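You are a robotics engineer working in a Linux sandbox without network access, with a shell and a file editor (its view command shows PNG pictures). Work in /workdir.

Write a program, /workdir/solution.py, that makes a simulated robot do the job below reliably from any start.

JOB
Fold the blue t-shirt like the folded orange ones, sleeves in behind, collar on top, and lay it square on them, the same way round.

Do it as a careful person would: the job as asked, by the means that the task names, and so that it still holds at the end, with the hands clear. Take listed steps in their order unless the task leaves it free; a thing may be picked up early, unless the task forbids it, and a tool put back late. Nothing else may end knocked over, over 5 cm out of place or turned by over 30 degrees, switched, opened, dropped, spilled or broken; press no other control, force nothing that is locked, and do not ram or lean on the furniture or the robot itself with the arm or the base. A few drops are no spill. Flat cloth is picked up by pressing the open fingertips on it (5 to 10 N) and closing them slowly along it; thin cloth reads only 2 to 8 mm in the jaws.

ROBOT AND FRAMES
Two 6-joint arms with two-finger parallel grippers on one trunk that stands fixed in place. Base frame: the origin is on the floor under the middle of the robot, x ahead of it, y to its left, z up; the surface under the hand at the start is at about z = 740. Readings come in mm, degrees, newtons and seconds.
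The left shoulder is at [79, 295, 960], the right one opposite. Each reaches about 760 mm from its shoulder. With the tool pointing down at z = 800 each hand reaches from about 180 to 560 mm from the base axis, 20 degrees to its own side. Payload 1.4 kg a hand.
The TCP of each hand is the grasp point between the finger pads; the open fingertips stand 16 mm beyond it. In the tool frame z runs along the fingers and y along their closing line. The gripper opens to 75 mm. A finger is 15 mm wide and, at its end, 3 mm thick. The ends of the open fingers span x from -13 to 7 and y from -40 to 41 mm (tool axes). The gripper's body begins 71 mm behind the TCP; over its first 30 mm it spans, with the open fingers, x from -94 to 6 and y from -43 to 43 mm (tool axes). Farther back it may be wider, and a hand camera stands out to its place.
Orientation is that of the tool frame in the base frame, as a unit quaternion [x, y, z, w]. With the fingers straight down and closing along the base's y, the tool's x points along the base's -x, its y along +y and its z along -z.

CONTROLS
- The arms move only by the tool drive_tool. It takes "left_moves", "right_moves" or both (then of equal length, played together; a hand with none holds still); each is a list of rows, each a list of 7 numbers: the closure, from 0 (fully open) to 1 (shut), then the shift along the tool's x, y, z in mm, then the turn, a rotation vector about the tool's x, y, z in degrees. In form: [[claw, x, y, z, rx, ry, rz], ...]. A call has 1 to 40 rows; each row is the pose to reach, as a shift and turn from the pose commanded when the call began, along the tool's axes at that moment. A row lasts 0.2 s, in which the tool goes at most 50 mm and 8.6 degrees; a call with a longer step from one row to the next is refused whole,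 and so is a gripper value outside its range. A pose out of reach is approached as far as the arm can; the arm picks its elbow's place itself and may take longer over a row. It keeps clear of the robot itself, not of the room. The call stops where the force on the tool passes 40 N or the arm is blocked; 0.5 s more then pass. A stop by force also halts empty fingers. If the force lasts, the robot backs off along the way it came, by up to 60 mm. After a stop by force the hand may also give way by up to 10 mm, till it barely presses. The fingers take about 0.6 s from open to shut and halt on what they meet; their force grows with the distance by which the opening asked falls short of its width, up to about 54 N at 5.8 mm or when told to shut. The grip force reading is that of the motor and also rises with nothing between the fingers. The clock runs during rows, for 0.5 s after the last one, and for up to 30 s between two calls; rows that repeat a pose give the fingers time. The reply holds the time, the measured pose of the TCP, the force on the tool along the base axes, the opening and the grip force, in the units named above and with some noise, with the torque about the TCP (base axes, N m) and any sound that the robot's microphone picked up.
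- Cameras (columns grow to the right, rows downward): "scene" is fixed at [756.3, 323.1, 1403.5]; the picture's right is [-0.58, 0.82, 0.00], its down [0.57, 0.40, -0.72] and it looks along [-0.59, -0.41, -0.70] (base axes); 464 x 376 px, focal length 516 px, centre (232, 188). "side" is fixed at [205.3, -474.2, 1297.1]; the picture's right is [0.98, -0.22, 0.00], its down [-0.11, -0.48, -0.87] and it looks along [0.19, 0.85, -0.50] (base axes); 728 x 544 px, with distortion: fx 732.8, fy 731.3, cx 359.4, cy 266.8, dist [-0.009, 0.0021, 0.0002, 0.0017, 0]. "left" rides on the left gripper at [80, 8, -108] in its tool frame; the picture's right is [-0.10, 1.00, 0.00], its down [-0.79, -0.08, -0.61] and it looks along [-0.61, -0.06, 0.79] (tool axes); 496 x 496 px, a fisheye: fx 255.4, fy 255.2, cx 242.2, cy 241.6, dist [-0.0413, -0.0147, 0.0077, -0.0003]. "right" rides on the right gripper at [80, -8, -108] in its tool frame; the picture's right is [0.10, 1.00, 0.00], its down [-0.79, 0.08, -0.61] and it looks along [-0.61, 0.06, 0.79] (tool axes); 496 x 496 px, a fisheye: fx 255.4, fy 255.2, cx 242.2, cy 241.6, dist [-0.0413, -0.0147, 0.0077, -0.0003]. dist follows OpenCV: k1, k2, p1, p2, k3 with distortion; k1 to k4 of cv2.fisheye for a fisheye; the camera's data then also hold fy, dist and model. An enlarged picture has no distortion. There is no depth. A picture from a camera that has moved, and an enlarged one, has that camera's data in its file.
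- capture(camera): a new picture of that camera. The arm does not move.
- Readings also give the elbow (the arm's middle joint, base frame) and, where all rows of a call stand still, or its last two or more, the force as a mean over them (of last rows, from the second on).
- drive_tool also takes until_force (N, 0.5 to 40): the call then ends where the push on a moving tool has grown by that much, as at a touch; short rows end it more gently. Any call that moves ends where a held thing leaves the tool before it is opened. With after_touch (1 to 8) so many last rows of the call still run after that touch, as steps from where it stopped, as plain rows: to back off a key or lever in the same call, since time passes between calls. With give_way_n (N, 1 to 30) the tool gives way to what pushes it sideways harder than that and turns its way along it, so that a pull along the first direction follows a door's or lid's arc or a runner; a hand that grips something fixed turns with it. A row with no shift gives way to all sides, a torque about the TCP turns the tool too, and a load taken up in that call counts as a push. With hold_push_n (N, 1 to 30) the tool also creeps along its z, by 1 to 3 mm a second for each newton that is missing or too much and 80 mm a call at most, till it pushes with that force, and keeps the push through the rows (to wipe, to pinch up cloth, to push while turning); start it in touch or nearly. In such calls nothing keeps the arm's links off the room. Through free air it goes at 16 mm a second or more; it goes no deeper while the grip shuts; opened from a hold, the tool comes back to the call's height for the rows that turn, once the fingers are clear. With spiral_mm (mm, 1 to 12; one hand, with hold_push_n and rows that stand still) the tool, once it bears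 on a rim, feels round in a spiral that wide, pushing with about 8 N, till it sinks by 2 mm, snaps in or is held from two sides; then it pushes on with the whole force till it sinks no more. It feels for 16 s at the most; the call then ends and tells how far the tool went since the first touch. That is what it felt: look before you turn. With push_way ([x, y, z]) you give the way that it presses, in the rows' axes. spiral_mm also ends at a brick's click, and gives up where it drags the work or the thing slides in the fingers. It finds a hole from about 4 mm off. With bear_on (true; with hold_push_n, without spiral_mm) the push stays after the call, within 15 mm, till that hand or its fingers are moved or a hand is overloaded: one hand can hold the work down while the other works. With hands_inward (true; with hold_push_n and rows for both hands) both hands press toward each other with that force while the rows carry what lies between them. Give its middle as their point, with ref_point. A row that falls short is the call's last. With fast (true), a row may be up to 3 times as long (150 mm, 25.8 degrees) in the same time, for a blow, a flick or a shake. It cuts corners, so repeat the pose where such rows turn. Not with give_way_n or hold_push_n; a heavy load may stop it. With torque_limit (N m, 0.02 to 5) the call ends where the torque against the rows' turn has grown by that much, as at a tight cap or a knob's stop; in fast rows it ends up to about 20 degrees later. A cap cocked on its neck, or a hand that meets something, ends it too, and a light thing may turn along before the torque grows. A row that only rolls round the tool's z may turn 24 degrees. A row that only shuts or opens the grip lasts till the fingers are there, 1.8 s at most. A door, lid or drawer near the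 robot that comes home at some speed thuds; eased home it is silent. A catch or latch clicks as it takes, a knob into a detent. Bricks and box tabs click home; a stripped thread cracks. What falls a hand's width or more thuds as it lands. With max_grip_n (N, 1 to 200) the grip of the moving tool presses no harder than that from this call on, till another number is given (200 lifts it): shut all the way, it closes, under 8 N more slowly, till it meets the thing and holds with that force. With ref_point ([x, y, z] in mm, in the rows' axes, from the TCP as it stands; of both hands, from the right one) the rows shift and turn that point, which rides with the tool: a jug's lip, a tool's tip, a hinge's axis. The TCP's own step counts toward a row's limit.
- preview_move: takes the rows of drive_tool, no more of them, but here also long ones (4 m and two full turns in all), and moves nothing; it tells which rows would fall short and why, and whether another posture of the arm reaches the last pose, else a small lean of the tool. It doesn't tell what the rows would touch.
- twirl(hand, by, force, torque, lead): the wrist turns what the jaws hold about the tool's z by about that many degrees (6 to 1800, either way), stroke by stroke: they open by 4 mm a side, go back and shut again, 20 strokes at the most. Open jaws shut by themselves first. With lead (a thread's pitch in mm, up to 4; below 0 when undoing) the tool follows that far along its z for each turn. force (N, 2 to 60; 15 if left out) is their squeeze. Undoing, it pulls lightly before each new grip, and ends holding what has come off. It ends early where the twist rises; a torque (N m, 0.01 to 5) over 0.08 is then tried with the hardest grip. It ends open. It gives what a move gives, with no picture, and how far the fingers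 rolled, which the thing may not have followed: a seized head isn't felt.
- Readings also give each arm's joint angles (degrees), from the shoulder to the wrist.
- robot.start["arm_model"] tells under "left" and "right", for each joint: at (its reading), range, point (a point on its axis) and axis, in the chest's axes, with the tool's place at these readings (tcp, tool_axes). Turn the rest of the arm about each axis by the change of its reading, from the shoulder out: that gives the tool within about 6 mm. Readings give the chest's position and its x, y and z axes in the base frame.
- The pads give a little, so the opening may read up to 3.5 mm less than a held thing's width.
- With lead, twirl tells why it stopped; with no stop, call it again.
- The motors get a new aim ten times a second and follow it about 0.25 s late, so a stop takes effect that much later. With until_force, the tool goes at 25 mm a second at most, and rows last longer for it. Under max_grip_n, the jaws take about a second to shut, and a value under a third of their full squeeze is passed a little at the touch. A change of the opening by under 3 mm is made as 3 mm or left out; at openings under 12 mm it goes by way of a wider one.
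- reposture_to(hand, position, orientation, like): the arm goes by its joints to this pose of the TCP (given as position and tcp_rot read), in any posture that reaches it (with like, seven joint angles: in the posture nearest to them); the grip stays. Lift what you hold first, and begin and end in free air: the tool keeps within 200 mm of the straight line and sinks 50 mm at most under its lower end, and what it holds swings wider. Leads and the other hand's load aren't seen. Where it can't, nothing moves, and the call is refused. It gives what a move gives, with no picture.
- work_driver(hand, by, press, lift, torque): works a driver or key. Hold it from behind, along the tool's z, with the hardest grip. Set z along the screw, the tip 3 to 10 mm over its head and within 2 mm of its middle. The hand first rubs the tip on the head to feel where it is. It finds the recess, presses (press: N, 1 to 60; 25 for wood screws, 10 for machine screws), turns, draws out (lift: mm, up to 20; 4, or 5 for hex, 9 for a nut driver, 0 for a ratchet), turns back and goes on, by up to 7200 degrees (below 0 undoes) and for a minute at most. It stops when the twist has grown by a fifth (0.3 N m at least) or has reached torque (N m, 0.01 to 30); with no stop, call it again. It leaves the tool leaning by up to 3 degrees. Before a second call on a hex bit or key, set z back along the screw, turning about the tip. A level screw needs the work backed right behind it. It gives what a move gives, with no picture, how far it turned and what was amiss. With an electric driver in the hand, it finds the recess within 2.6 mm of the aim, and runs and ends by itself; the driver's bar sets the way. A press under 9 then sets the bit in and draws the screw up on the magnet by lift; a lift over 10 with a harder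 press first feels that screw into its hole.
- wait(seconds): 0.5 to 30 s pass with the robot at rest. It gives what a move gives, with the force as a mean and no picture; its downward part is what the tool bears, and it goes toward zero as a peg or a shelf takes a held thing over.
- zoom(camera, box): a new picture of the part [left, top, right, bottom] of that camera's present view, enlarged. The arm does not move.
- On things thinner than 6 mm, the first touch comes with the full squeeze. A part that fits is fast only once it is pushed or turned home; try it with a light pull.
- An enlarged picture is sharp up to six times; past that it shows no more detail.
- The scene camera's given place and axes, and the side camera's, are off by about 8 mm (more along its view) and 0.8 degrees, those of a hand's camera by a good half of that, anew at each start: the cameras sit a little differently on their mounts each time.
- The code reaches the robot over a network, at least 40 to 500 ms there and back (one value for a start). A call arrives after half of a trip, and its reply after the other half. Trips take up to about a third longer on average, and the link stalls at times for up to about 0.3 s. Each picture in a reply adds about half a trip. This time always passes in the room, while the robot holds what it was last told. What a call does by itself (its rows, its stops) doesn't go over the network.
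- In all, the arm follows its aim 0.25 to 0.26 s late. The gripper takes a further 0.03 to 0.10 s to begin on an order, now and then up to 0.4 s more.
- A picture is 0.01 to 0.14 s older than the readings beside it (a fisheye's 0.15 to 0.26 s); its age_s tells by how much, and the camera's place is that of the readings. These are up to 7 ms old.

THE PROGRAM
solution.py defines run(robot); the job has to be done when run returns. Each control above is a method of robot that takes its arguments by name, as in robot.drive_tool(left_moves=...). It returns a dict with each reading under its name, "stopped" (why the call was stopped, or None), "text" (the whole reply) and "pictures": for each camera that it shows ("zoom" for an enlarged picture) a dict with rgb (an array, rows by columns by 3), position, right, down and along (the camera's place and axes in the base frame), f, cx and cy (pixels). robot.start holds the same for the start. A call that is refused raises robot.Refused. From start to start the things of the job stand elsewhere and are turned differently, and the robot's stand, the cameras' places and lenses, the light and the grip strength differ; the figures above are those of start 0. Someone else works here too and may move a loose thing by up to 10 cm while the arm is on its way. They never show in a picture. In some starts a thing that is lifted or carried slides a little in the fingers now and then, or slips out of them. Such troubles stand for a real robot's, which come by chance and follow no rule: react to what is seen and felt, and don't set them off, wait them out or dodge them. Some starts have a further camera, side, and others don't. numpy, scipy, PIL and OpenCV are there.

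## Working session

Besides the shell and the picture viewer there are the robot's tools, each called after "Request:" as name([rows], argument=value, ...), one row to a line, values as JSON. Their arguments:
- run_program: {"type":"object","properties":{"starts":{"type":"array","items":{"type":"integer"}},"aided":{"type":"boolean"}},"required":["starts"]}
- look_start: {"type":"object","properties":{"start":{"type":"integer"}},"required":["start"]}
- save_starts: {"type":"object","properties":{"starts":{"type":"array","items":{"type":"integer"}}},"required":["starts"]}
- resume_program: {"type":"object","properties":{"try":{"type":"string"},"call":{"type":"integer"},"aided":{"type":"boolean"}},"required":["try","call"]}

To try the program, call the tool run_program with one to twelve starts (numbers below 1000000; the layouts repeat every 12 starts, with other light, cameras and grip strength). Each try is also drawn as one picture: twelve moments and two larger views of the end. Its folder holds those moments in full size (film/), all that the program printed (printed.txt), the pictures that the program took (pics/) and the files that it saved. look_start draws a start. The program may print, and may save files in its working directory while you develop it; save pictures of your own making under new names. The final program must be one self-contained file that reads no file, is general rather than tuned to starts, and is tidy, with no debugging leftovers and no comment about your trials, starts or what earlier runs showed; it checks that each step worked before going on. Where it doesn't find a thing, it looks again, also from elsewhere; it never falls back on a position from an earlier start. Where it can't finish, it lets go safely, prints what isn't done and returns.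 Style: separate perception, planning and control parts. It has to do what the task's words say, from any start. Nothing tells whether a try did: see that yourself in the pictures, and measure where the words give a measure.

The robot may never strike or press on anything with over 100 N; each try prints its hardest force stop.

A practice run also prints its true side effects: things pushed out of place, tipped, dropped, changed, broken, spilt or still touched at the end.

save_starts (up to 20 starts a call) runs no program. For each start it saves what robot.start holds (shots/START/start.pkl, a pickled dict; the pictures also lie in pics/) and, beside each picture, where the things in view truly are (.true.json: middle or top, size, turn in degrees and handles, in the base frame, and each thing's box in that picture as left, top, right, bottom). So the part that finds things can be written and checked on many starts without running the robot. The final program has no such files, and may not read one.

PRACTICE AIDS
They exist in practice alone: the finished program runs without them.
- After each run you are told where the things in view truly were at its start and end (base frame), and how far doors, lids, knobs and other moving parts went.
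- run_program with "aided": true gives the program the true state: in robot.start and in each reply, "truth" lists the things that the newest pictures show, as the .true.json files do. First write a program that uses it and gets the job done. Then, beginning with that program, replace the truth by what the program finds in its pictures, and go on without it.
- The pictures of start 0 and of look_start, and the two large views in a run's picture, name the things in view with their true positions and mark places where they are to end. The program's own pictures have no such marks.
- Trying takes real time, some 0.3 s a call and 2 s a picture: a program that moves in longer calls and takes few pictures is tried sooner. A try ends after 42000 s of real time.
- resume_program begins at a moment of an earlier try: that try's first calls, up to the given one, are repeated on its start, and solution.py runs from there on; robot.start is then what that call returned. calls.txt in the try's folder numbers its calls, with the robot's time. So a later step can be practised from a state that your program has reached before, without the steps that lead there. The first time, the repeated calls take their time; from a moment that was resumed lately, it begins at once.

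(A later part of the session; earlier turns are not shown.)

```bash
cd /workdir; cat src/f_steps.py
```

```text
# ======================================================================================
# Planning: where to take hold of the shirt, and where to lay it
# ======================================================================================

# Distances of the two long folds from the shirt's middle. They are made narrow, as they spread while the shirt hangs.
HEM_FOLD, TOP_FOLD = 102.0, 97.0
FOLD_CREEP = 8.0  # a fold that is laid down comes to lie so far inside its pinches
SEAM, SLEEVE = 153.0, 200.0  # distances of other lines by which the shirt hangs straight
INSET = 20.0  # of a pinch from the cloth's edge
SIDE_INSET = 34.0  # of the pinches across the strip: they have to take the sides that are folded in
ACROSS_GAP = 120.0  # what that leaves between the hands
STACKING_COST = 1.5  # at most, for the pile to count as within reach of both hands


@dataclass
class Hold:
    """Two spots by which to hang the shirt. In a lengthwise hold the first is on the hem."""
    kind: str
    cost: float
    spots: np.ndarray
    closings: tuple
    hang: float = 440.0
    body: np.ndarray = None  # in a lengthwise hold, the way from the held line to the shirt's middle
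    slack: bool = True  # whether there may be cloth to pull out between the spots

    @property
    def lengthwise(self):
        return self.body is not None

    @property
    def width(self):
        return NARROW if self.lengthwise else WIDE


def lengthwise_holds(lie):
    """Along a fold line or a side seam: hung from these, the rest of the shirt falls straight. A shirt that has to
    be turned over is held near its seam, since what is outside the hands falls over its front."""
    fold = (HEM_FOLD + FOLD_CREEP, TOP_FOLD + FOLD_CREEP)
    lines = [*itertools.product((fold[0], SEAM), (fold[1], SEAM)), (SEAM, SLEEVE)]
    for side, (hem, top) in itertools.product((1, -1), lines):
        ends, misses = lie.line(side * hem, side * top)
        way, on_fold = unit(ends[1] - ends[0]), (hem, top) == fold
        if norm(ends[1] - ends[0]) > 280:
            cost = 1.5 * (not on_fold if lie.survey.face_up else top < SEAM) + 0.7 * (top == SLEEVE)
            cost += np.maximum(misses - 8, 0).sum() / 18 + 4.5 * (1 - lie.wing(side)) + max(600 - lie.spread.score, 0) / 150
            yield Hold("fold" if on_fold else "seam", cost, ends + np.outer([INSET, -INSET], way), (bearing(way) + 90,) * 2,
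                       SLEEVE_TIP[0] + (hem + 3 * top) / 4 - 22, -side * lie.spread.across, misses.max() > 15 or not on_fold)


def corner_worths(corners, laid):
    """How likely each corner of the outline is one of the shirt's own: it is sharp and thin, or it hung lowest."""
    worths = np.clip((np.array([corner.sharpness for corner in corners]) - 50) / 90, 0, 1)
    if laid:
        tips = np.array([corner.tip for corner in corners])
        for end, thickness in zip(laid.ends, laid.thicknesses):
            worths += (norm(tips - end) < 80) * np.interp(thickness, [4.0, 6.0], [0.2, -0.3])
        worths = np.maximum(worths, 1.3 * (laid.depth(tips) / max(laid.depth(tips).max(), 120)) ** 4)
    return worths


def corner_roles(lie, laid, tips):
    """How surely each tip is a corner of the hem, how surely a sleeve, and on which side of the shirt it is. Between
    hands wide apart either the whole hem hangs down from the sleeves, or one sleeve does, far from the other."""
    if laid and laid.gap > 440 and lie.spread.score < 560:
        depths, sides = laid.depth(tips), (tips - np.mean(laid.ends, 0)) @ left_of(laid.trail)
        lowest, held = 1.0 * (depths > 0.88 * depths.max()), 1.0 * (norm(tips[:, None] - laid.ends).min(1) < 80)
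        if np.ptp(sides[lowest > 0]) > 270:
            return lowest, held, sides
        return 0 * lowest, (depths == depths.max()) + held * (sides * sides[depths.argmax()] < 0), sides
    own = lie.spread.own(tips)
    hems, sleeves = (lie.known * np.clip(1.4 - norm(np.c_[abs(own[:, 0]), own[:, 1]] - point) / reach, 0, 1)
                     for point, reach in ((HEM_CORNER, 80), (SLEEVE_TIP, 130)))
    return hems, sleeves, own[:, 0]


def outline_holds(lie, laid):
    """By two corners of the outline with little cloth beyond their line; best are a corner of the hem and the tip of
    the sleeve above it, next best both sleeves."""
    corners, cloth = lie.survey.corners(), lie.survey.grid.points[lie.survey.mask][::9]
    tips, worths = np.array([corner.tip for corner in corners]), corner_worths(corners, laid)
    hems, sleeves, sides = corner_roles(lie, laid, tips)
    for i, j in itertools.combinations(range(len(corners)), 2):
        apart, same_line = norm(tips[i] - tips[j]), laid is not None and laid.depth(tips[[i, j]]).max() < 90
        flank = (sides[i] * sides[j] > 0) * max(hems[i] * sleeves[j], hems[j] * sleeves[i])
        beyond = 0.5 - abs(np.mean((cloth - tips[i]) @ left_of(tips[j] - tips[i]) > 0) - 0.5)
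        cost = (np.interp(apart, [130, 330, 400, 600], [8.3, 7.0, 7.0, 7.4]) - worths[i] - worths[j] + 2.0 * same_line
                - 2.2 * flank + np.interp(sleeves[i] * sleeves[j], [0, 1], [3 * beyond, -1.0]) + hems[i] * hems[j])
        if apart > 130:
            yield Hold("outline", cost, np.array([corners[k].tip + 26 * corners[k].inward for k in (i, j)]),
                       tuple(bearing(corners[k].inward) + 90 for k in (i, j)))


def possible_holds(lie, laid):
    return [*outline_holds(lie, laid), *(lengthwise_holds(lie) if lie.known else ())]


def second_fold(lie, tolerance):
    """The spots and the way to the body for the second long fold, if the first is made and the rest lies well."""
    if not (lie.known and lie.survey.face_up):
        return None
    side, heights = max((1, -1), key=lie.wing), np.linspace(40, 400, 10)
    edge = np.array([lie.survey.shape.stretch(lie.spread.on_table((0, v)), -side * lie.spread.across)[1] for v in heights])
    line = np.polyfit(heights, edge, 1)
    hem, top = np.polyval(line, [0, top_edge(TOP_FOLD)])
    ends, misses = lie.line(side * (2 * HEM_FOLD - hem), side * (2 * TOP_FOLD - top))
    flaws = [abs(edge - np.polyval(line, heights)).max() / 14, abs(hem - HEM_FOLD) / 24, abs(top - TOP_FOLD) / 16,
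             lie.panel_flaw(-side * 75, side * 115) / 18, misses.max() / 22, (1 - lie.wing(side)) / 0.35,
             (PRINT_AREA - lie.survey.print_area) / 1800]
    print('flaws', np.round(flaws, 2), round(hem), round(top))  # DEV
    if max(flaws) > tolerance:
        return None
    return ends + np.outer([INSET, -INSET], unit(ends[1] - ends[0])), -side * lie.spread.across


def cross_section(survey, box, along):
    """The span from edge to edge of the garment, `along` from its box's middle."""
    right, left = np.median([survey.shape.stretch(box.point(along + step, 0), left_of(box.along)) for step in (0, 15, 30)], 0)
    return Span(box.point(along, (right + left) / 2), box.angle, left - right)


def across_pinch(space, span, scoop=False):
    """The cost and the poses of pinching there, the hands facing each other and a little ahead. To scoop up a fold,
    they slide onto it."""
    spots, sides = [span.place(hand) for hand in HANDS], np.array([1.0, -1.0])
    if space.calibration.table.outside(spots).max() > -20:
        return np.inf, None
    if scoop:
        return space.together(spots, span.angle + 15 * sides, 10, span.angle - 75 * sides, GRIP * heading(span.angle), (20, 20))
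    return space.together(spots, span.angle + 5 * sides, 15, tilts=(20, 20))


def halving_toes(held):
    """Hung by its middle, the strip flares toward the collar. A skew pinch narrows one half and widens the other."""
    return np.interp(held.skews, [-10, 0, 20], [32, 24, 18])


def stacking_toes(held, flare):
    """Hung by its fold, the shirt flares more than it did; here a skew pinch narrows both halves."""
    return np.clip(15 + flare / 2 - held.skews, 0, 30)


def overreach(spans, ahead):
    """The cost of holding cloth aloft so far ahead of the spans: a stretched arm cannot turn its fingers inward."""
    return sum(np.maximum(norm(spans.place(hand, ahead) - shoulder(hand)[:2]) - 660, 0) / 55 for hand in HANDS) ** 2


def trailed(way, pull, distance, box):
    """Which way a garment's edge leads once it has been drawn so far in the direction `pull`."""
    arm = box.length / 2 - GRIP / 2
    pivot = arm + (box.length ** 2 + box.width ** 2) / (13 * arm)
    return pull + 2 * np.degrees(np.arctan(np.tan(np.radians(wrap(way - pull)) / 2) * np.exp(-distance / pivot)))


@dataclass
class Lay:
    """Where the hands end when they lay the cloth, and how far ahead of that they begin."""
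    span: Span
    travel: float
    cost: float


@dataclass
class Tow:
    """One hand's pinch on an edge, and the stops through which it draws it."""
    hand: str
    pose: np.ndarray
    stops: list


class Planner:
    """Chooses poses and places so that each step is in reach and leaves the next one in reach."""

    def __init__(self, space):
        self.space, self.table = space, space.calibration.table
        self.reach = functools.partial(holding_reach, space.calibration)
        self._halving_cost = functools.lru_cache(None)(self._halving_cost)

    def home(self):
        """A good place to lay the shirt, however it is held."""
        return self.lay(Hold("any", 0.0, None, None), 400.0, 1)

    @staticmethod
    def _spans(gap, turns, step):
        angle, x, y = (a.ravel() for a in np.meshgrid(turns, np.arange(80.0, 720, step), np.arange(-640.0, 641, step)))
        return Span(np.c_[x, y], angle, gap)

    def _lay_costs(self, spans, trail, hang, yaws):
        """For each span, the cost and the travel of laying there; `yaws` gives a hand's choice of yaws at a place."""
        def cost(height, ahead):
            return sum(self.reach(hand, height).cost(place, *yaws(hand, place))
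                       for hand in HANDS for place in [spans.place(hand, trail * ahead)])

        travels = hang + np.array([25.0, 0, -25, -55, -90, -130])
        starts = np.array([cost(50 * round(hang / 50 + 0.4), travel) + (max(hang + 25 - travel, 0) / 55) ** 2 for travel in travels])
        cloth = Rectangle(spans.moved(trail * 0.37 * hang).middle, spans.angle, 0.84 * hang, spans.gap + 30)
        swept = Rectangle(spans.moved(trail * (hang / 2 - 35)).middle, spans.angle, hang + 70, spans.gap + 50)
        costs = cost(12, 0) + cost(12, -55) + starts.min(0) + overhang(self.table, cloth.corners()).sum(0) + crowding(swept, self.space.pile)
        return costs, trail * travels[starts.argmin(0)]

    def _pinch_costs(self, spans, *closings):
        return sum(self.reach(hand, 0).cost(place, *(closing + turn for closing in closings for turn in (90, -90)))
                   + 4 * overhang(self.table, place, 25) for hand in HANDS for place in [spans.place(hand)])

    def lay(self, hold, gap, trail, collar=None):
        """Where to lay the held shirt; with `collar`, the hand at that end, this makes the first long fold."""
        spans = self._spans(gap, np.arange(-60.0, 61, 5), 20)
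        if hold.lengthwise:
            costs, travels = self._lay_costs(spans, trail, hold.hang, lambda *_: (spans.angle + 90, spans.angle - 90))
            beyond = hold.hang - SLEEVE_TIP[0] + TOP_FOLD - (15 if collar else 0)
            costs += self._pinch_costs(spans.moved(trail * beyond, 425 - gap), spans.angle)
        else:
            costs, travels = self._lay_costs(spans, trail, hold.hang, lambda hand, place: [outward(hand, place)])
            costs += 0.3 * self._pinch_costs(spans.moved(trail * 300, 400 - gap), *(spans.angle + np.c_[[0, 45, 90, 135]]))
        if collar:
            middles, ups = spans.moved(trail * (TOP_FOLD - GRIP)).middle, spans.angle + 90 * SIDE[collar]
            index, cost = cheapest(costs, lambda i: min(self.halving_cost(middles[i], ups[i]), 7.0), 1500)
        else:
            index, cost = costs.argmin(), costs.min()
        return Lay(spans.pick(index), travels[index], cost)

    def spreading(self, lie, holds, start):
        """The first of these holds that is in reach: it, the poses that pinch it, its lay, and the hand at the collar
        if this makes the first long fold."""
        for hold in holds:
            for cost, poses, lay, collar in sorted(self._ways_to_hold(hold, lie.survey.face_up), key=lambda way: way[0]):
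                route = Route(self.space, start)
                add_pinch(route, poses, hold.width)
                add_lift(route, 80)
                add_carry(route, lay.span.moved(0.45 * lay.travel), hold.hang + 70, QUICK)
                add_lay(route, lay.span, lay.travel, hold.hang, 12)
                if route.possible():
                    return hold, poses, lay, collar
        return None

    def widened(self, lay, hold, gap, collar, start):
        """The lay anew for a shirt that has been pulled out to `gap`; a slacker one if the arms have no room for that."""
        for gap in np.linspace(gap, lay.span.gap, 4):
            found = self.lay(hold, gap, np.sign(lay.travel), collar)
            found.span = replace(found.span, yaws=lay.span.yaws, limit=lay.span.limit)
            route = Route(self.space, start)
            add_lay(route, found.span, found.travel, hold.hang, 8)
            if route.possible():
                return found
        return lay

    def fetching(self, survey):
        """The hand that best reaches a corner of the outline, and its pose there."""
        options = [(cost - corner.sharpness / 60, hand, pose) for corner in survey.corners() for hand in HANDS
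                   for stance in [self.space.stance(hand, corner.tip + 32 * corner.inward, bearing(corner.inward) + 90, 60)]
                   for cost, pose in zip(stance.costs[:1], stance.poses)]
        if not options:
            raise Unreachable("the shirt is out of reach")
        return min(options, key=lambda option: option[0])[1:]

    def _ways_to_hold(self, hold, face_up):
        play = 20 if hold.lengthwise else 60
        for order in ([0, 1], [1, 0]):
            spots, closings = hold.spots[order], np.array(hold.closings)[order]
            span = Span.between(*spots)
            if abs(wrap(span.angle)) > 125 or not self.space.together(spots, closings, play)[1]:
                continue
            trail, collar = 1, None
            if hold.lengthwise:
                trail = np.sign(hold.body @ heading(span.angle)) * (1 if face_up else -1)
                collar = HANDS[order.index(1)] if hold.kind == "fold" and face_up else None
            lay = self.lay(hold, max(span.gap + 8, 400), trail, collar)
            turn = wrap(lay.span.angle - span.angle)
            wishes = [outward(hand, lay.span.place(hand, min(lay.travel / 2, 0))) for hand in HANDS]
            if hold.lengthwise:
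                wishes = [wish + wrap(lay.span.angle + 90 - wish, 180) for wish in wishes]
            cost, poses = self.space.together(spots, closings, play, np.array(wishes) - turn)
            if poses:
                lay.span = replace(lay.span, gap=span.gap + 8, yaws=Span.held_by(poses).yaws, limit=105 if hold.lengthwise else 50)
                yield cost + lay.cost + abs(turn) / 90, poses, lay, collar

    def tucking(self, spots, body):
        """The poses that pinch the second long fold, and which way of their span the body lies."""
        ways = [self.space.together(spots[order] + GRIP * body, [bearing(body)] * 2, 20, slide=GRIP * body)
                for order in ([0, 1], [1, 0]) if abs(wrap(Span.between(*spots[order]).angle)) < 110]
        _, poses = min(ways, key=lambda way: way[0])
        if not poses:
            raise Unreachable("the second long fold is out of reach")
        return poses, np.sign(body @ heading(Span.held_by(poses).angle))

    def halving_cost(self, middle, up):
        """The cost of pinching across a strip at `middle`, with some room for it lying a little elsewhere."""
        return max(self._halving_cost(*np.round((middle + off * heading(up + 90)) / 20).astype(int).tolist(), round(wrap(up) / 5))
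                   for off in (-12, 12))

    def _halving_cost(self, x, y, up):
        return across_pinch(self.space, Span(20.0 * np.array([x, y]), 5.0 * up, ACROSS_GAP - 8))[0]

    def halving(self, span, width, start):
        """The poses that pinch across the strip at this span, and its lay; nothing if that is out of reach."""
        _, poses = across_pinch(self.space, span)
        if not poses:
            return None
        lay = self.packet_lay(Span.held_by(poses), width)
        route = Route(self.space, start)
        add_pinch(route, poses, WIDE)
        add_halving(route, lay)
        return (poses, lay) if route.possible() else None

    def packet_lay(self, held, width):
        """Where to lay the shirt that hangs by its middle, so that both hands can take it to the pile from there."""
        spans = self._spans(held.gap + TAUT, np.arange(-100.0, 101, 5), 20)
        spans = replace(spans, yaws=held.yaws, tilts=held.tilts, toes=halving_toes(held))
        yaws = dict(zip(HANDS, held.yaws))
        costs, travels = self._lay_costs(spans, 1, HALF_HANG, lambda hand, place: [
            natural_yaw(hand, place, spans.angle + yaws[hand], spans.limit)])
        for hand in HANDS:
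            off = wrap(spans.angle + yaws[hand] - outward(hand, spans.place(hand)))
            costs += (np.maximum(abs(off) - spans.limit, 0) / 25) ** 2
        costs += overreach(spans, travels)
        packets = Rectangle(spans.moved(HALF_HANG - FOLDED_LENGTH / 2).middle, spans.angle, FOLDED_LENGTH, width)
        near = np.nonzero(costs < costs.min() + 8)[0]
        folds = spans.pick(near)
        crowded = Space(self.space.calibration, replace(self.berth, length=self.berth.length + 40, width=self.berth.width + 40))
        costs = (costs[near] + np.minimum(self._inward_cost(folds, 0, 10, -GRIP - 15), 8)
                 + (wrap(folds.angle - self.berth.angle) / 60) ** 2 + crowding(packets.pick(near), self.berth, 50))

        def tightness(index):
            poses = folds.pick(index).poses(self.space, 15)
            pickup, _ = across_pinch(crowded, replace(folds.pick(index).moved(-5), gap=held.gap), scoop=True)
            return max(8 - self.space.margins(np.array([poses[hand] for hand in HANDS])).min(), 0) ** 2 / 16 + min(pickup, 8)

        index, cost = cheapest(costs, tightness, 400)
        return Lay(folds.pick(index), travels[near[index]], cost)

    def _hitch_cost(self, hand, hitch, way):
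        return np.maximum(*(self.reach(hand, 0).cost(hitch + out * heading(way), way + 90, way - 90) for out in (0, GRIP)))

    def _inward_cost(self, spans, height, *aheads):
        """The cost of both hands standing at the spans, and ahead of them, with their fingers sloping toward each other."""
        return sum(np.max([self.reach(hand, height).cost(spans.place(hand, ahead), spans.angle - 90 * SIDE[hand],
                                                   spans.angle - 70 * SIDE[hand]) for ahead in aheads], 0) for hand in HANDS)

    def stacking_cost(self, piles):
        """The cost of laying the folded shirt on a pile that stands there."""
        spans = Span(piles.point(FOLDED_LENGTH / 2 - HALF_HANG, 0), piles.angle, ACROSS_GAP + TAUT)
        return np.sqrt(overreach(spans, HALF_HANG)) + np.minimum(
            self._inward_cost(spans, PILE_HEIGHT + 15, 0, -NARROW)
            + self._inward_cost(spans, PILE_HEIGHT + HALF_HANG + 25, HALF_HANG + 5), 5)

    def berthing(self, pile, home, garment=None):
        """The pushes to where both hands reach over the pile, even if it ends a little off, and it can be pushed home."""
        def cost(piles):
            return sum(self.stacking_cost(replace(piles, centre=piles.point(8, 8 * side), angle=piles.angle + 5 * side))
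                       for side in (1, -1))

        mover = PileMover(self.space.calibration)
        return mover.plan(pile, lambda piles: 2 * cost(piles), garment, extra=lambda end: mover.homing(end, home, depth=1)[0])[1]

    def berth(self):
        """Where the pile will stand once both hands reach over it."""
        pile = self.space.pile
        shoves = self.berthing(pile, pile) if self.stacking_cost(pile) > STACKING_COST else []
        return shoves[-1].goal if shoves else pile

    def stacking(self, fold):
        """The poses that pinch the folded shirt at this fold."""
        _, poses = across_pinch(self.space, fold, scoop=True)
        if not poses:
            raise Unreachable("the folded shirt is out of reach")
        return poses

    def pile_lay(self, packet, held):
        """The lay that brings the shirt, pinched at this span, square onto the pile; and how far it hangs."""
        pile, along = self.space.pile, packet.local(held.middle)[0]
        span = replace(held, middle=pile.point(along + 5, 0), angle=pile.angle, floor=PILE_HEIGHT)
        hang = packet.length / 2 - along
        return Lay(span.moved(wider=TAUT), hang + 5, 0.0), hang

    def haul(self, garment, edges, next_cost):
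        """The straight tow along the table, by one of these edges, that leaves the garment best for the next step."""
        options = []
        for turn in edges:
            box = leading_with(garment, turn)
            arm = box.length / 2 - GRIP
            hitch = box.point(arm, 0)
            off, distance = (a.ravel() for a in np.meshgrid(np.arange(-90.0, 91, 7.5), np.arange(30.0, 451, 30)))
            costs = distance / 300 + (off / 60) ** 2
            for share in (0.5, 1.0):
                end = hitch + share * distance[:, None] * heading(box.angle + off)
                way = trailed(box.angle, box.angle + off, share * distance, box)
                moved = Rectangle(end - arm * heading(way), way, box.length, box.width)
                costs += crowding(moved, self.space.pile) / 2 + overhang(self.table, moved.corners(), -40).sum(0) / 4
            costs += np.maximum(35 - self.space.pile.outside(end + 70 * heading(way)), 0) / 6
            for hand in HANDS:
                reach = (self._hitch_cost(hand, hitch[None], box.angle)
                         + self.reach(hand, 12).cost(end + 55 * heading(way), *(way + np.array([[60], [90], [120], [-60], [-90], [-120]]))))
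                index, cost = cheapest(costs + reach, lambda i: next_cost(leading_with(moved.pick(i), -turn)))
                options.append((cost, hand, hitch, box.angle, off[index], distance[index], box))
        cost, hand, hitch, way, off, distance, box = min(options, key=lambda option: option[0])
        if cost == np.inf:
            raise Unreachable("the shirt cannot be drawn to where both hands reach it")
        return self._tow(hand, [(hitch + run * heading(way + off), 16.0, trailed(way, way + off, run, box))
                                for run in distance * np.array([0, 0.1, 0.4, 0.7, 1])])

    def _tow(self, hand, stops):
        (hitch, _, way), (end, _, last_way) = stops[0], stops[-1]
        wish = outward(hand, (hitch + end) / 2) - wrap(last_way - way) / 2
        stance = self.space.stance(hand, hitch, way, 20, wish + wrap(way + 90 - wish, 180), -GRIP * heading(way))
        if not len(stance.costs):
            raise Unreachable("the edge of the shirt is out of reach")
        return Tow(hand, stance.poses[0], stops)
```

```bash
cd /workdir; cat src/c_survey.py src/c_tshirt.py src/g_control.py
```

```text
# ======================================================================================
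# Perception: garments seen from above
# ======================================================================================

CELL = 2.5
PILE_HEIGHT = 41.0
# Heights above the table between which a garment's edge is widest.
FLAT, FOLDED, PILED, STACKED = (5.0,), (6.0, 14.0), (12.0, 32.0), (PILE_HEIGHT + 6.0, PILE_HEIGHT + 14.0)
CROWN = 8.0  # by so much its top is higher than that


def resample(loop, step):
    """Points at even steps along a closed outline."""
    loop = np.vstack([loop, loop[:1]])
    length = np.r_[0.0, np.cumsum(norm(np.diff(loop, axis=0)))]
    places = np.linspace(0, length[-1], max(int(length[-1] / step), 8), endpoint=False)
    return np.stack([np.interp(places, length, loop[:, k]) for k in range(2)], 1)


def polygon_area(loop):
    return 0.5 * (left_of(loop) * np.roll(loop, -1, 0)).sum()


class Shape:
    """A patch on a grid that tells how far any point lies outside it; negative inside."""

    def __init__(self, grid, mask):
        self.grid = grid
        self.distance = grid.cell * np.where(mask, 0.5 - ndimage.distance_transform_edt(mask),
                                             ndimage.distance_transform_edt(~mask) - 0.5)

    def outside(self, points):
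        cells = self.grid.to_cells(np.reshape(points, (-1, 2)))
        found = ndimage.map_coordinates(self.distance, cells.T[::-1], order=1, mode="nearest")
        return found.reshape(np.shape(points)[:-1])

    def stretch(self, point, way):
        """From where to where the line through `point` runs over the patch; nothing if it misses."""
        steps = np.arange(-650.0, 650.0)
        inside = steps[self.outside(point + steps[:, None] * way) < 0]
        return inside[[0, -1]] if len(inside) else np.zeros(2)


@dataclass
class Corner:
    """A place where the cloth's outline juts out."""
    tip: np.ndarray
    inward: np.ndarray
    sharpness: float


class Survey:
    """What several pictures together show of the garment of one colour."""

    def __init__(self, pictures, table, colour, heights):
        corners = table.corners()
        self.grid = grid = Grid(np.maximum(corners.min(0) - 60, [-250, -1100]),
                                np.minimum(corners.max(0) + 60, [1100, 1100]), CELL)
        covered, bare, yellow = np.zeros((3, *grid.shape))
        for picture in pictures:
            cloth = colour(picture)
            printed = picture.print_on(cloth)
            cloth = ndimage.binary_fill_holes(shrink(grow(picture.to_blurred_edge(cloth) | printed, 3), 3))
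            hidden = grow(shrink((picture.robot() | picture.white()) & ~cloth, 2), 4)
            for height in heights:
                pixels = grid.pixels(picture, TABLE_Z + height)
                covered += sample(cloth, pixels) > 0.5
                bare += sample(~cloth & ~hidden, pixels) > 0.5
            yellow += sample(printed, grid.pixels(picture, TABLE_Z + heights[-1] + CROWN)) > 0.5
        mask = (covered > 0) & (bare == 0) & (table.outside(grid.points) < (50 if heights == FLAT else 0))
        self._describe(ndimage.binary_fill_holes(largest_patch(grow(shrink(mask, 1), 1))), yellow > 0)
        self.cut_off = (grow(self.mask, 2) & (covered + bare == 0)).sum() > 20

    def _describe(self, mask, yellow):
        self.mask, printed = mask, mask & yellow
        self.area, self.print_area = mask.sum() * CELL ** 2, printed.sum() * CELL ** 2
        self.print_centre = self.grid.points[printed].mean(0) if printed.any() else None
        self.found = self.area > 8000
        if self.found:
            outline = self.grid.to_world(outer_contour(mask))
            outline = resample(ndimage.gaussian_filter1d(outline, 1.0, axis=0, mode="wrap"), 4.0)
            self.outline = outline if polygon_area(outline) > 0 else outline[::-1]
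            self.centre = self.grid.points[mask].mean(0)
            self.shape = Shape(self.grid, mask)

    @property
    def face_up(self):
        return self.print_area > 500

    def corners(self, span=10):
        ahead = unit(np.roll(self.outline, -span, 0) - self.outline)
        behind = unit(self.outline - np.roll(self.outline, span, 0))
        turn = np.degrees(np.arctan2((left_of(behind) * ahead).sum(1), (behind * ahead).sum(1)))
        peaks = (turn > 30) & (turn == ndimage.maximum_filter1d(turn, 2 * span - 3, mode="wrap"))
        return [Corner(self.outline[i], unit(ahead[i] - behind[i]), turn[i]) for i in np.nonzero(peaks)[0]]

    def box(self, up):
        """The rectangle that follows the outline most closely, its length running toward `up`."""
        rough = Rectangle.around(self.outline).facing(up)
        x = least_squares(lambda x: Rectangle(x[:2], *x[2:]).outside(self.outline),
                          np.r_[rough.centre, rough.angle, rough.length - 5, rough.width - 5],
                          loss="soft_l1", f_scale=3.0).x
        return Rectangle(x[:2], *x[2:])

    def frame(self, up):
        """That rectangle, drawn out to the tips of the collar."""
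        box = self.box(up)
        low, high = -box.length / 2, box.local(self.outline)[:, 0].max()
        return Rectangle(box.point((low + high) / 2, 0), box.angle, high - low, box.width)

    def bounds(self, box):
        """How far the outline reaches in the axes of the box: backward and to the right, then ahead and to the left."""
        return np.percentile(box.local(self.outline), [1, 99], axis=0)


# The shirt spread out, in its own axes: u runs across it, v from the hem to the collar.
HEM_CORNER, ARMPIT, CUFF, SLEEVE_TIP = (170.0, 0.0), (177.0, 278.0), (219.0, 286.0), (262.0, 368.0)
SHOULDER, COLLAR_SIDE, NAPE, PRINT = (186.0, 427.0), (55.0, 478.0), (18.0, 464.0), (0.0, 307.0)
HALF_SHIRT = np.array([HEM_CORNER, ARMPIT, CUFF, SLEEVE_TIP, SHOULDER, COLLAR_SIDE, NAPE])
SHIRT = np.vstack([HALF_SHIRT, HALF_SHIRT[::-1] * [-1, 1]])
PRINT_AREA = 6700.0
SHIRT_MIDDLE = np.array([0.0, 240.0])


def filled(grid, *polygons):
    image = np.zeros(grid.shape, np.uint8)
    for polygon in polygons:
        cv2.fillPoly(image, [np.round(grid.to_cells(polygon) * 16).astype(np.int32)], 1, shift=4)
    return image > 0


@dataclass
class Spread:
    """The shirt lying flat, its middle at `origin` and its collar toward `angle`."""
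    origin: np.ndarray
    angle: float
    score: float = 0.0

    @property
    def up(self):
        return heading(self.angle)

    @property
    def across(self):
        return -left_of(self.up)

    def on_table(self, own):
        return self.origin + (np.asarray(own, float) - SHIRT_MIDDLE) @ np.array([self.across, self.up])

    def own(self, points):
        return SHIRT_MIDDLE + (points - self.origin) @ np.array([self.across, self.up]).T


@dataclass
class Laid:
    """How the shirt was last laid down: where the hands let go, how thick it was in them, and which way it trails."""
    ends: np.ndarray
    thicknesses: np.ndarray
    trail: np.ndarray

    @property
    def gap(self):
        return norm(self.ends[0] - self.ends[1])

    def depth(self, points):
        return (points - self.ends[0]) @ self.trail


SHIRT_GRID = Grid((-600, -400), (600, 900), CELL)


def fit_spread(survey, laid):
    """The flat shirt that covers the cloth and shares the most of its outline. Where the cloth was held, its outline
    tells little; where it hung lowest, nothing can be turned in."""
    def trust(points):
        return np.clip(laid.depth(points) / 90, 0.3, 1) if laid else np.ones(points.shape[:-1])

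    shirt = Shape(SHIRT_GRID, filled(SHIRT_GRID, SHIRT))
    rim, outline = resample(SHIRT, 10.0), survey.outline[::3]
    field, stamp = Grid(survey.centre - 560, survey.centre + 560, 8.0), Grid((-340, -340), (348, 348), 8.0)
    distance = survey.shape.outside(field.points)
    near = (trust(field.points) * np.exp(-(distance / 12) ** 2)).astype(np.float32)
    edge = (abs(distance) < 4).astype(np.float32)
    guesses = []
    for angle in range(0, 360, 5):
        beyond = shirt.outside(Spread(np.zeros(2), angle).own(stamp.points))
        gain = cv2.matchTemplate(near, (abs(beyond) < 4).astype(np.float32), cv2.TM_CCORR)
        loss = cv2.matchTemplate(edge, np.clip(beyond / 20 - 0.5, 0, 1.5).astype(np.float32), cv2.TM_CCORR)
        _, score, _, cell = cv2.minMaxLoc(gain - loss)
        guesses.append(Spread(field.to_world(cell) + 340, angle, score))
    scores = np.array([guess.score for guess in guesses])
    peaks = [g for g, top in zip(guesses, ndimage.maximum_filter1d(scores, 5, mode="wrap")) if g.score == top]

    def misses(x, weights):
        spread = Spread(x[:2], x[2])
        return weights * survey.shape.outside(spread.on_table(rim)), np.maximum(shirt.outside(spread.own(outline)), 0)

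    fits = []
    for guess in sorted(peaks, key=lambda guess: -guess.score)[:10]:
        x = least_squares(lambda x: np.concatenate(misses(x, trust(guess.on_table(rim)) > 0.6)), np.r_[guess.origin, guess.angle],
                          loss="arctan", f_scale=9.0, x_scale=[4, 4, 1], max_nfev=20).x
        spread = Spread(x[:2], x[2])
        off_rim, uncovered = misses(x, 1.0)
        spread.score = (10.0 * trust(spread.on_table(rim)) @ np.exp(-(off_rim / 9) ** 2)
                        - 12.0 * np.clip(uncovered / 20 - 0.5, 0, 1.5).sum())
        if laid:
            spread.score -= 2.0 * max(laid.depth(spread.on_table(SHIRT)).max() - laid.depth(outline).max() - 45, 0)
        if survey.print_area > 2000:
            spread.score -= 6.0 * np.clip(norm(spread.on_table(PRINT) - survey.print_centre) - 25, 0, 80)
        fits.append(spread)
    return max(fits, key=lambda spread: spread.score)


def top_edge(u):
    return np.interp(abs(u), *np.array([NAPE, COLLAR_SIDE, SHOULDER, SLEEVE_TIP]).T)


class Lie:
    """How the shirt lies: the flat shirt that fits it best, and where the cloth falls short of that."""

    def __init__(self, survey, laid):
        self.survey, self.spread = survey, fit_spread(survey, laid)
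        self.known = self.spread.score + survey.area / 400 > 660

    def miss(self, own):
        """How far these points of the flat shirt lie outside the cloth."""
        return self.survey.shape.outside(self.spread.on_table(own))

    def line(self, hem, top):
        """Where the line from u = `hem` on the hem to u = `top` on the top edge truly ends, and how far off."""
        ends = self.spread.on_table([(hem, 0.0), (top, top_edge(top))])
        way = unit(ends[1] - ends[0])
        found = ends[0] + self.survey.shape.stretch(ends[0], way)[:, None] * way
        return found, norm(found - ends)

    def wing(self, side):
        """The share of the sleeve and flank on this side that lies spread out."""
        wing = SHIRT_GRID.points[filled(SHIRT_GRID, SHIRT) & (side * SHIRT_GRID.points[..., 0] > 115)]
        return np.mean(self.miss(wing[::7]) < 5)

    def panel_flaw(self, low, high):
        """By how much the hem or the top edge is out of place between u = `low` and u = `high`."""
        u = np.linspace(low, high, 25)
        return max(np.percentile(abs(self.miss(np.c_[u, v])), 90) for v in (0 * u, top_edge(u)))


def strip_flaw(survey, strip):
    """How far the shirt with both sides folded in is from being straight and even; one is as much as will do."""
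    widths = np.array([np.ptp(survey.shape.stretch(strip.point(share * strip.length, 0), left_of(strip.along)))
                       for share in (-0.42, 0.0, 0.4)])
    return max(abs(strip.length - 467) / 38, *abs(widths - [198, 186, 190]) / [28, 16, 28],
               strip.outside(survey.outline).max() / 24, abs(strip.local(survey.print_centre)[1]) / 25)


def packet_flaw(survey, packet, pile):
    """Likewise for the folded shirt: its size against the pile's, what juts out or is missing, and its print's place."""
    size = np.ptp(survey.bounds(packet), axis=0)
    return max(*abs(size - [pile.length, pile.width]) / 22, packet.outside(survey.outline).max() / 15,
               (1 - survey.area / size.prod()) / 0.15, *abs(packet.local(survey.print_centre) - [-52, 0]) / 25)


def stack_flaw(survey, pile):
    """Likewise for how the folded shirt's edges lie to those of the pile."""
    return abs(survey.bounds(pile) - np.outer([-0.5, 0.5], [pile.length, pile.width])).max() / 21


# ======================================================================================
# Control: the arms and their cameras
# ======================================================================================

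MAX_ROWS, MAX_CALL_TURN, PLAIN_SHIFT, PLAIN_TURN = 40, 160.0, 49.5, 8.5


class Stopped(Failure):
    """A move did not run to its end."""


class Arms:
    """Plays rows of true poses on the robot, and takes pictures with the hands' cameras."""

    def __init__(self, robot, calibration):
        self.robot, self.calibration = robot, calibration
        self.space = Space(calibration)
        self.reply = robot.start
        self.aims = [self._read_frame(hand) for hand in HANDS]
        self.take_bearings()

    def _read_frame(self, hand):
        return (np.array(self.reply[hand + "_position"], float),
                Rotation.from_quat(self.reply[hand + "_tcp_rot"]).as_matrix())

    def _read_joints(self, hand):
        return np.delete(np.array(self.reply[hand + "_joint angles"], float), 2)

    def pose(self, hand):
        return self.calibration.true_pose(hand, self._read_joints(hand))

    def opening(self, hand):
        return self.reply[hand + "_grip_width"]

    def holds_cloth(self, hand):
        return 1.2 < self.opening(hand) < 16

    def take_bearings(self):
        """Go on from where the hands truly are."""
        widths = np.array([min(self.opening(hand), OPENING) for hand in HANDS])
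        self.row = Row(np.array([self.pose(hand) for hand in HANDS]), widths * (widths > 16), np.zeros(2))

    def picture(self, hand, box=None):
        if box is None:
            data = self.robot.capture(camera=hand)["pictures"][hand]
        else:
            data = self.robot.zoom(camera=hand, box=box)["pictures"]["zoom"]
        return self.calibration.locate(Picture(hand, data, self._read_joints(hand)))

    @contextlib.contextmanager
    def route(self, rise=0.0):
        """A route from where the hands are, to be filled with legs; it is played, higher by `rise`, as the block ends."""
        route = Route(self.space, self.row)
        yield route
        self.play([replace(row, poses=lifted(row.poses, rise)) for row in route.rows()])

    def open_jaws(self):
        self.reply = self.robot.drive_tool(left_moves=[[0.0] * 7] * 3, right_moves=[[0.0] * 7] * 3)
        self.take_bearings()

    def _aims(self, row):
        """The TCP frames to command so that the soft arms truly stand and push as the row says."""
        aims = []
        for hand, pose, push in zip(HANDS, row.poses, row.pushes):
            joints = joints_for(hand, pose)
            tip, axes = tool_frame(hand, self.calibration.readings_for(hand, joints) + yielding(hand, joints, push))
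            aims.append((tip - FINGERTIP * axes[:, 2], axes))
        return aims

    def play(self, rows):
        while rows:
            moves, aims, fast = ([], []), self.aims, False
            for row in rows[:MAX_ROWS]:
                ahead = self._aims(row)
                turns = [turn_between(old[1], new[1]) for old, new in zip(self.aims, ahead)]
                if norm(np.array(turns)).max() > MAX_CALL_TURN:
                    break
                for i, (place, axes) in enumerate(ahead):
                    origin, frame = self.aims[i]
                    fast |= norm(place - aims[i][0]) > PLAIN_SHIFT or norm(turn_between(aims[i][1], axes)) > PLAIN_TURN
                    moves[i].append(np.r_[1 - row.widths[i] / OPENING, frame.T @ (place - origin), turns[i]].tolist())
                aims = ahead
            self._drive(moves, bool(fast), aims, rows[len(moves[0]) - 1])
            rows = rows[len(moves[0]):]

    def _drive(self, moves, fast, aims, last):
        preview = self.robot.preview_move(left_moves=moves[0], right_moves=moves[1])["text"]
        if "fall short" in preview:
            raise Unreachable(preview)
        self.reply = self.robot.drive_tool(left_moves=moves[0], right_moves=moves[1], fast=fast)
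        self.aims, self.row = aims, last
        if self.reply["stopped"] or "out of reach" in self.reply["text"]:
            self.aims = [self._read_frame(hand) for hand in HANDS]
            self.take_bearings()
            raise Stopped(self.reply["stopped"] or "a hand fell short")
```

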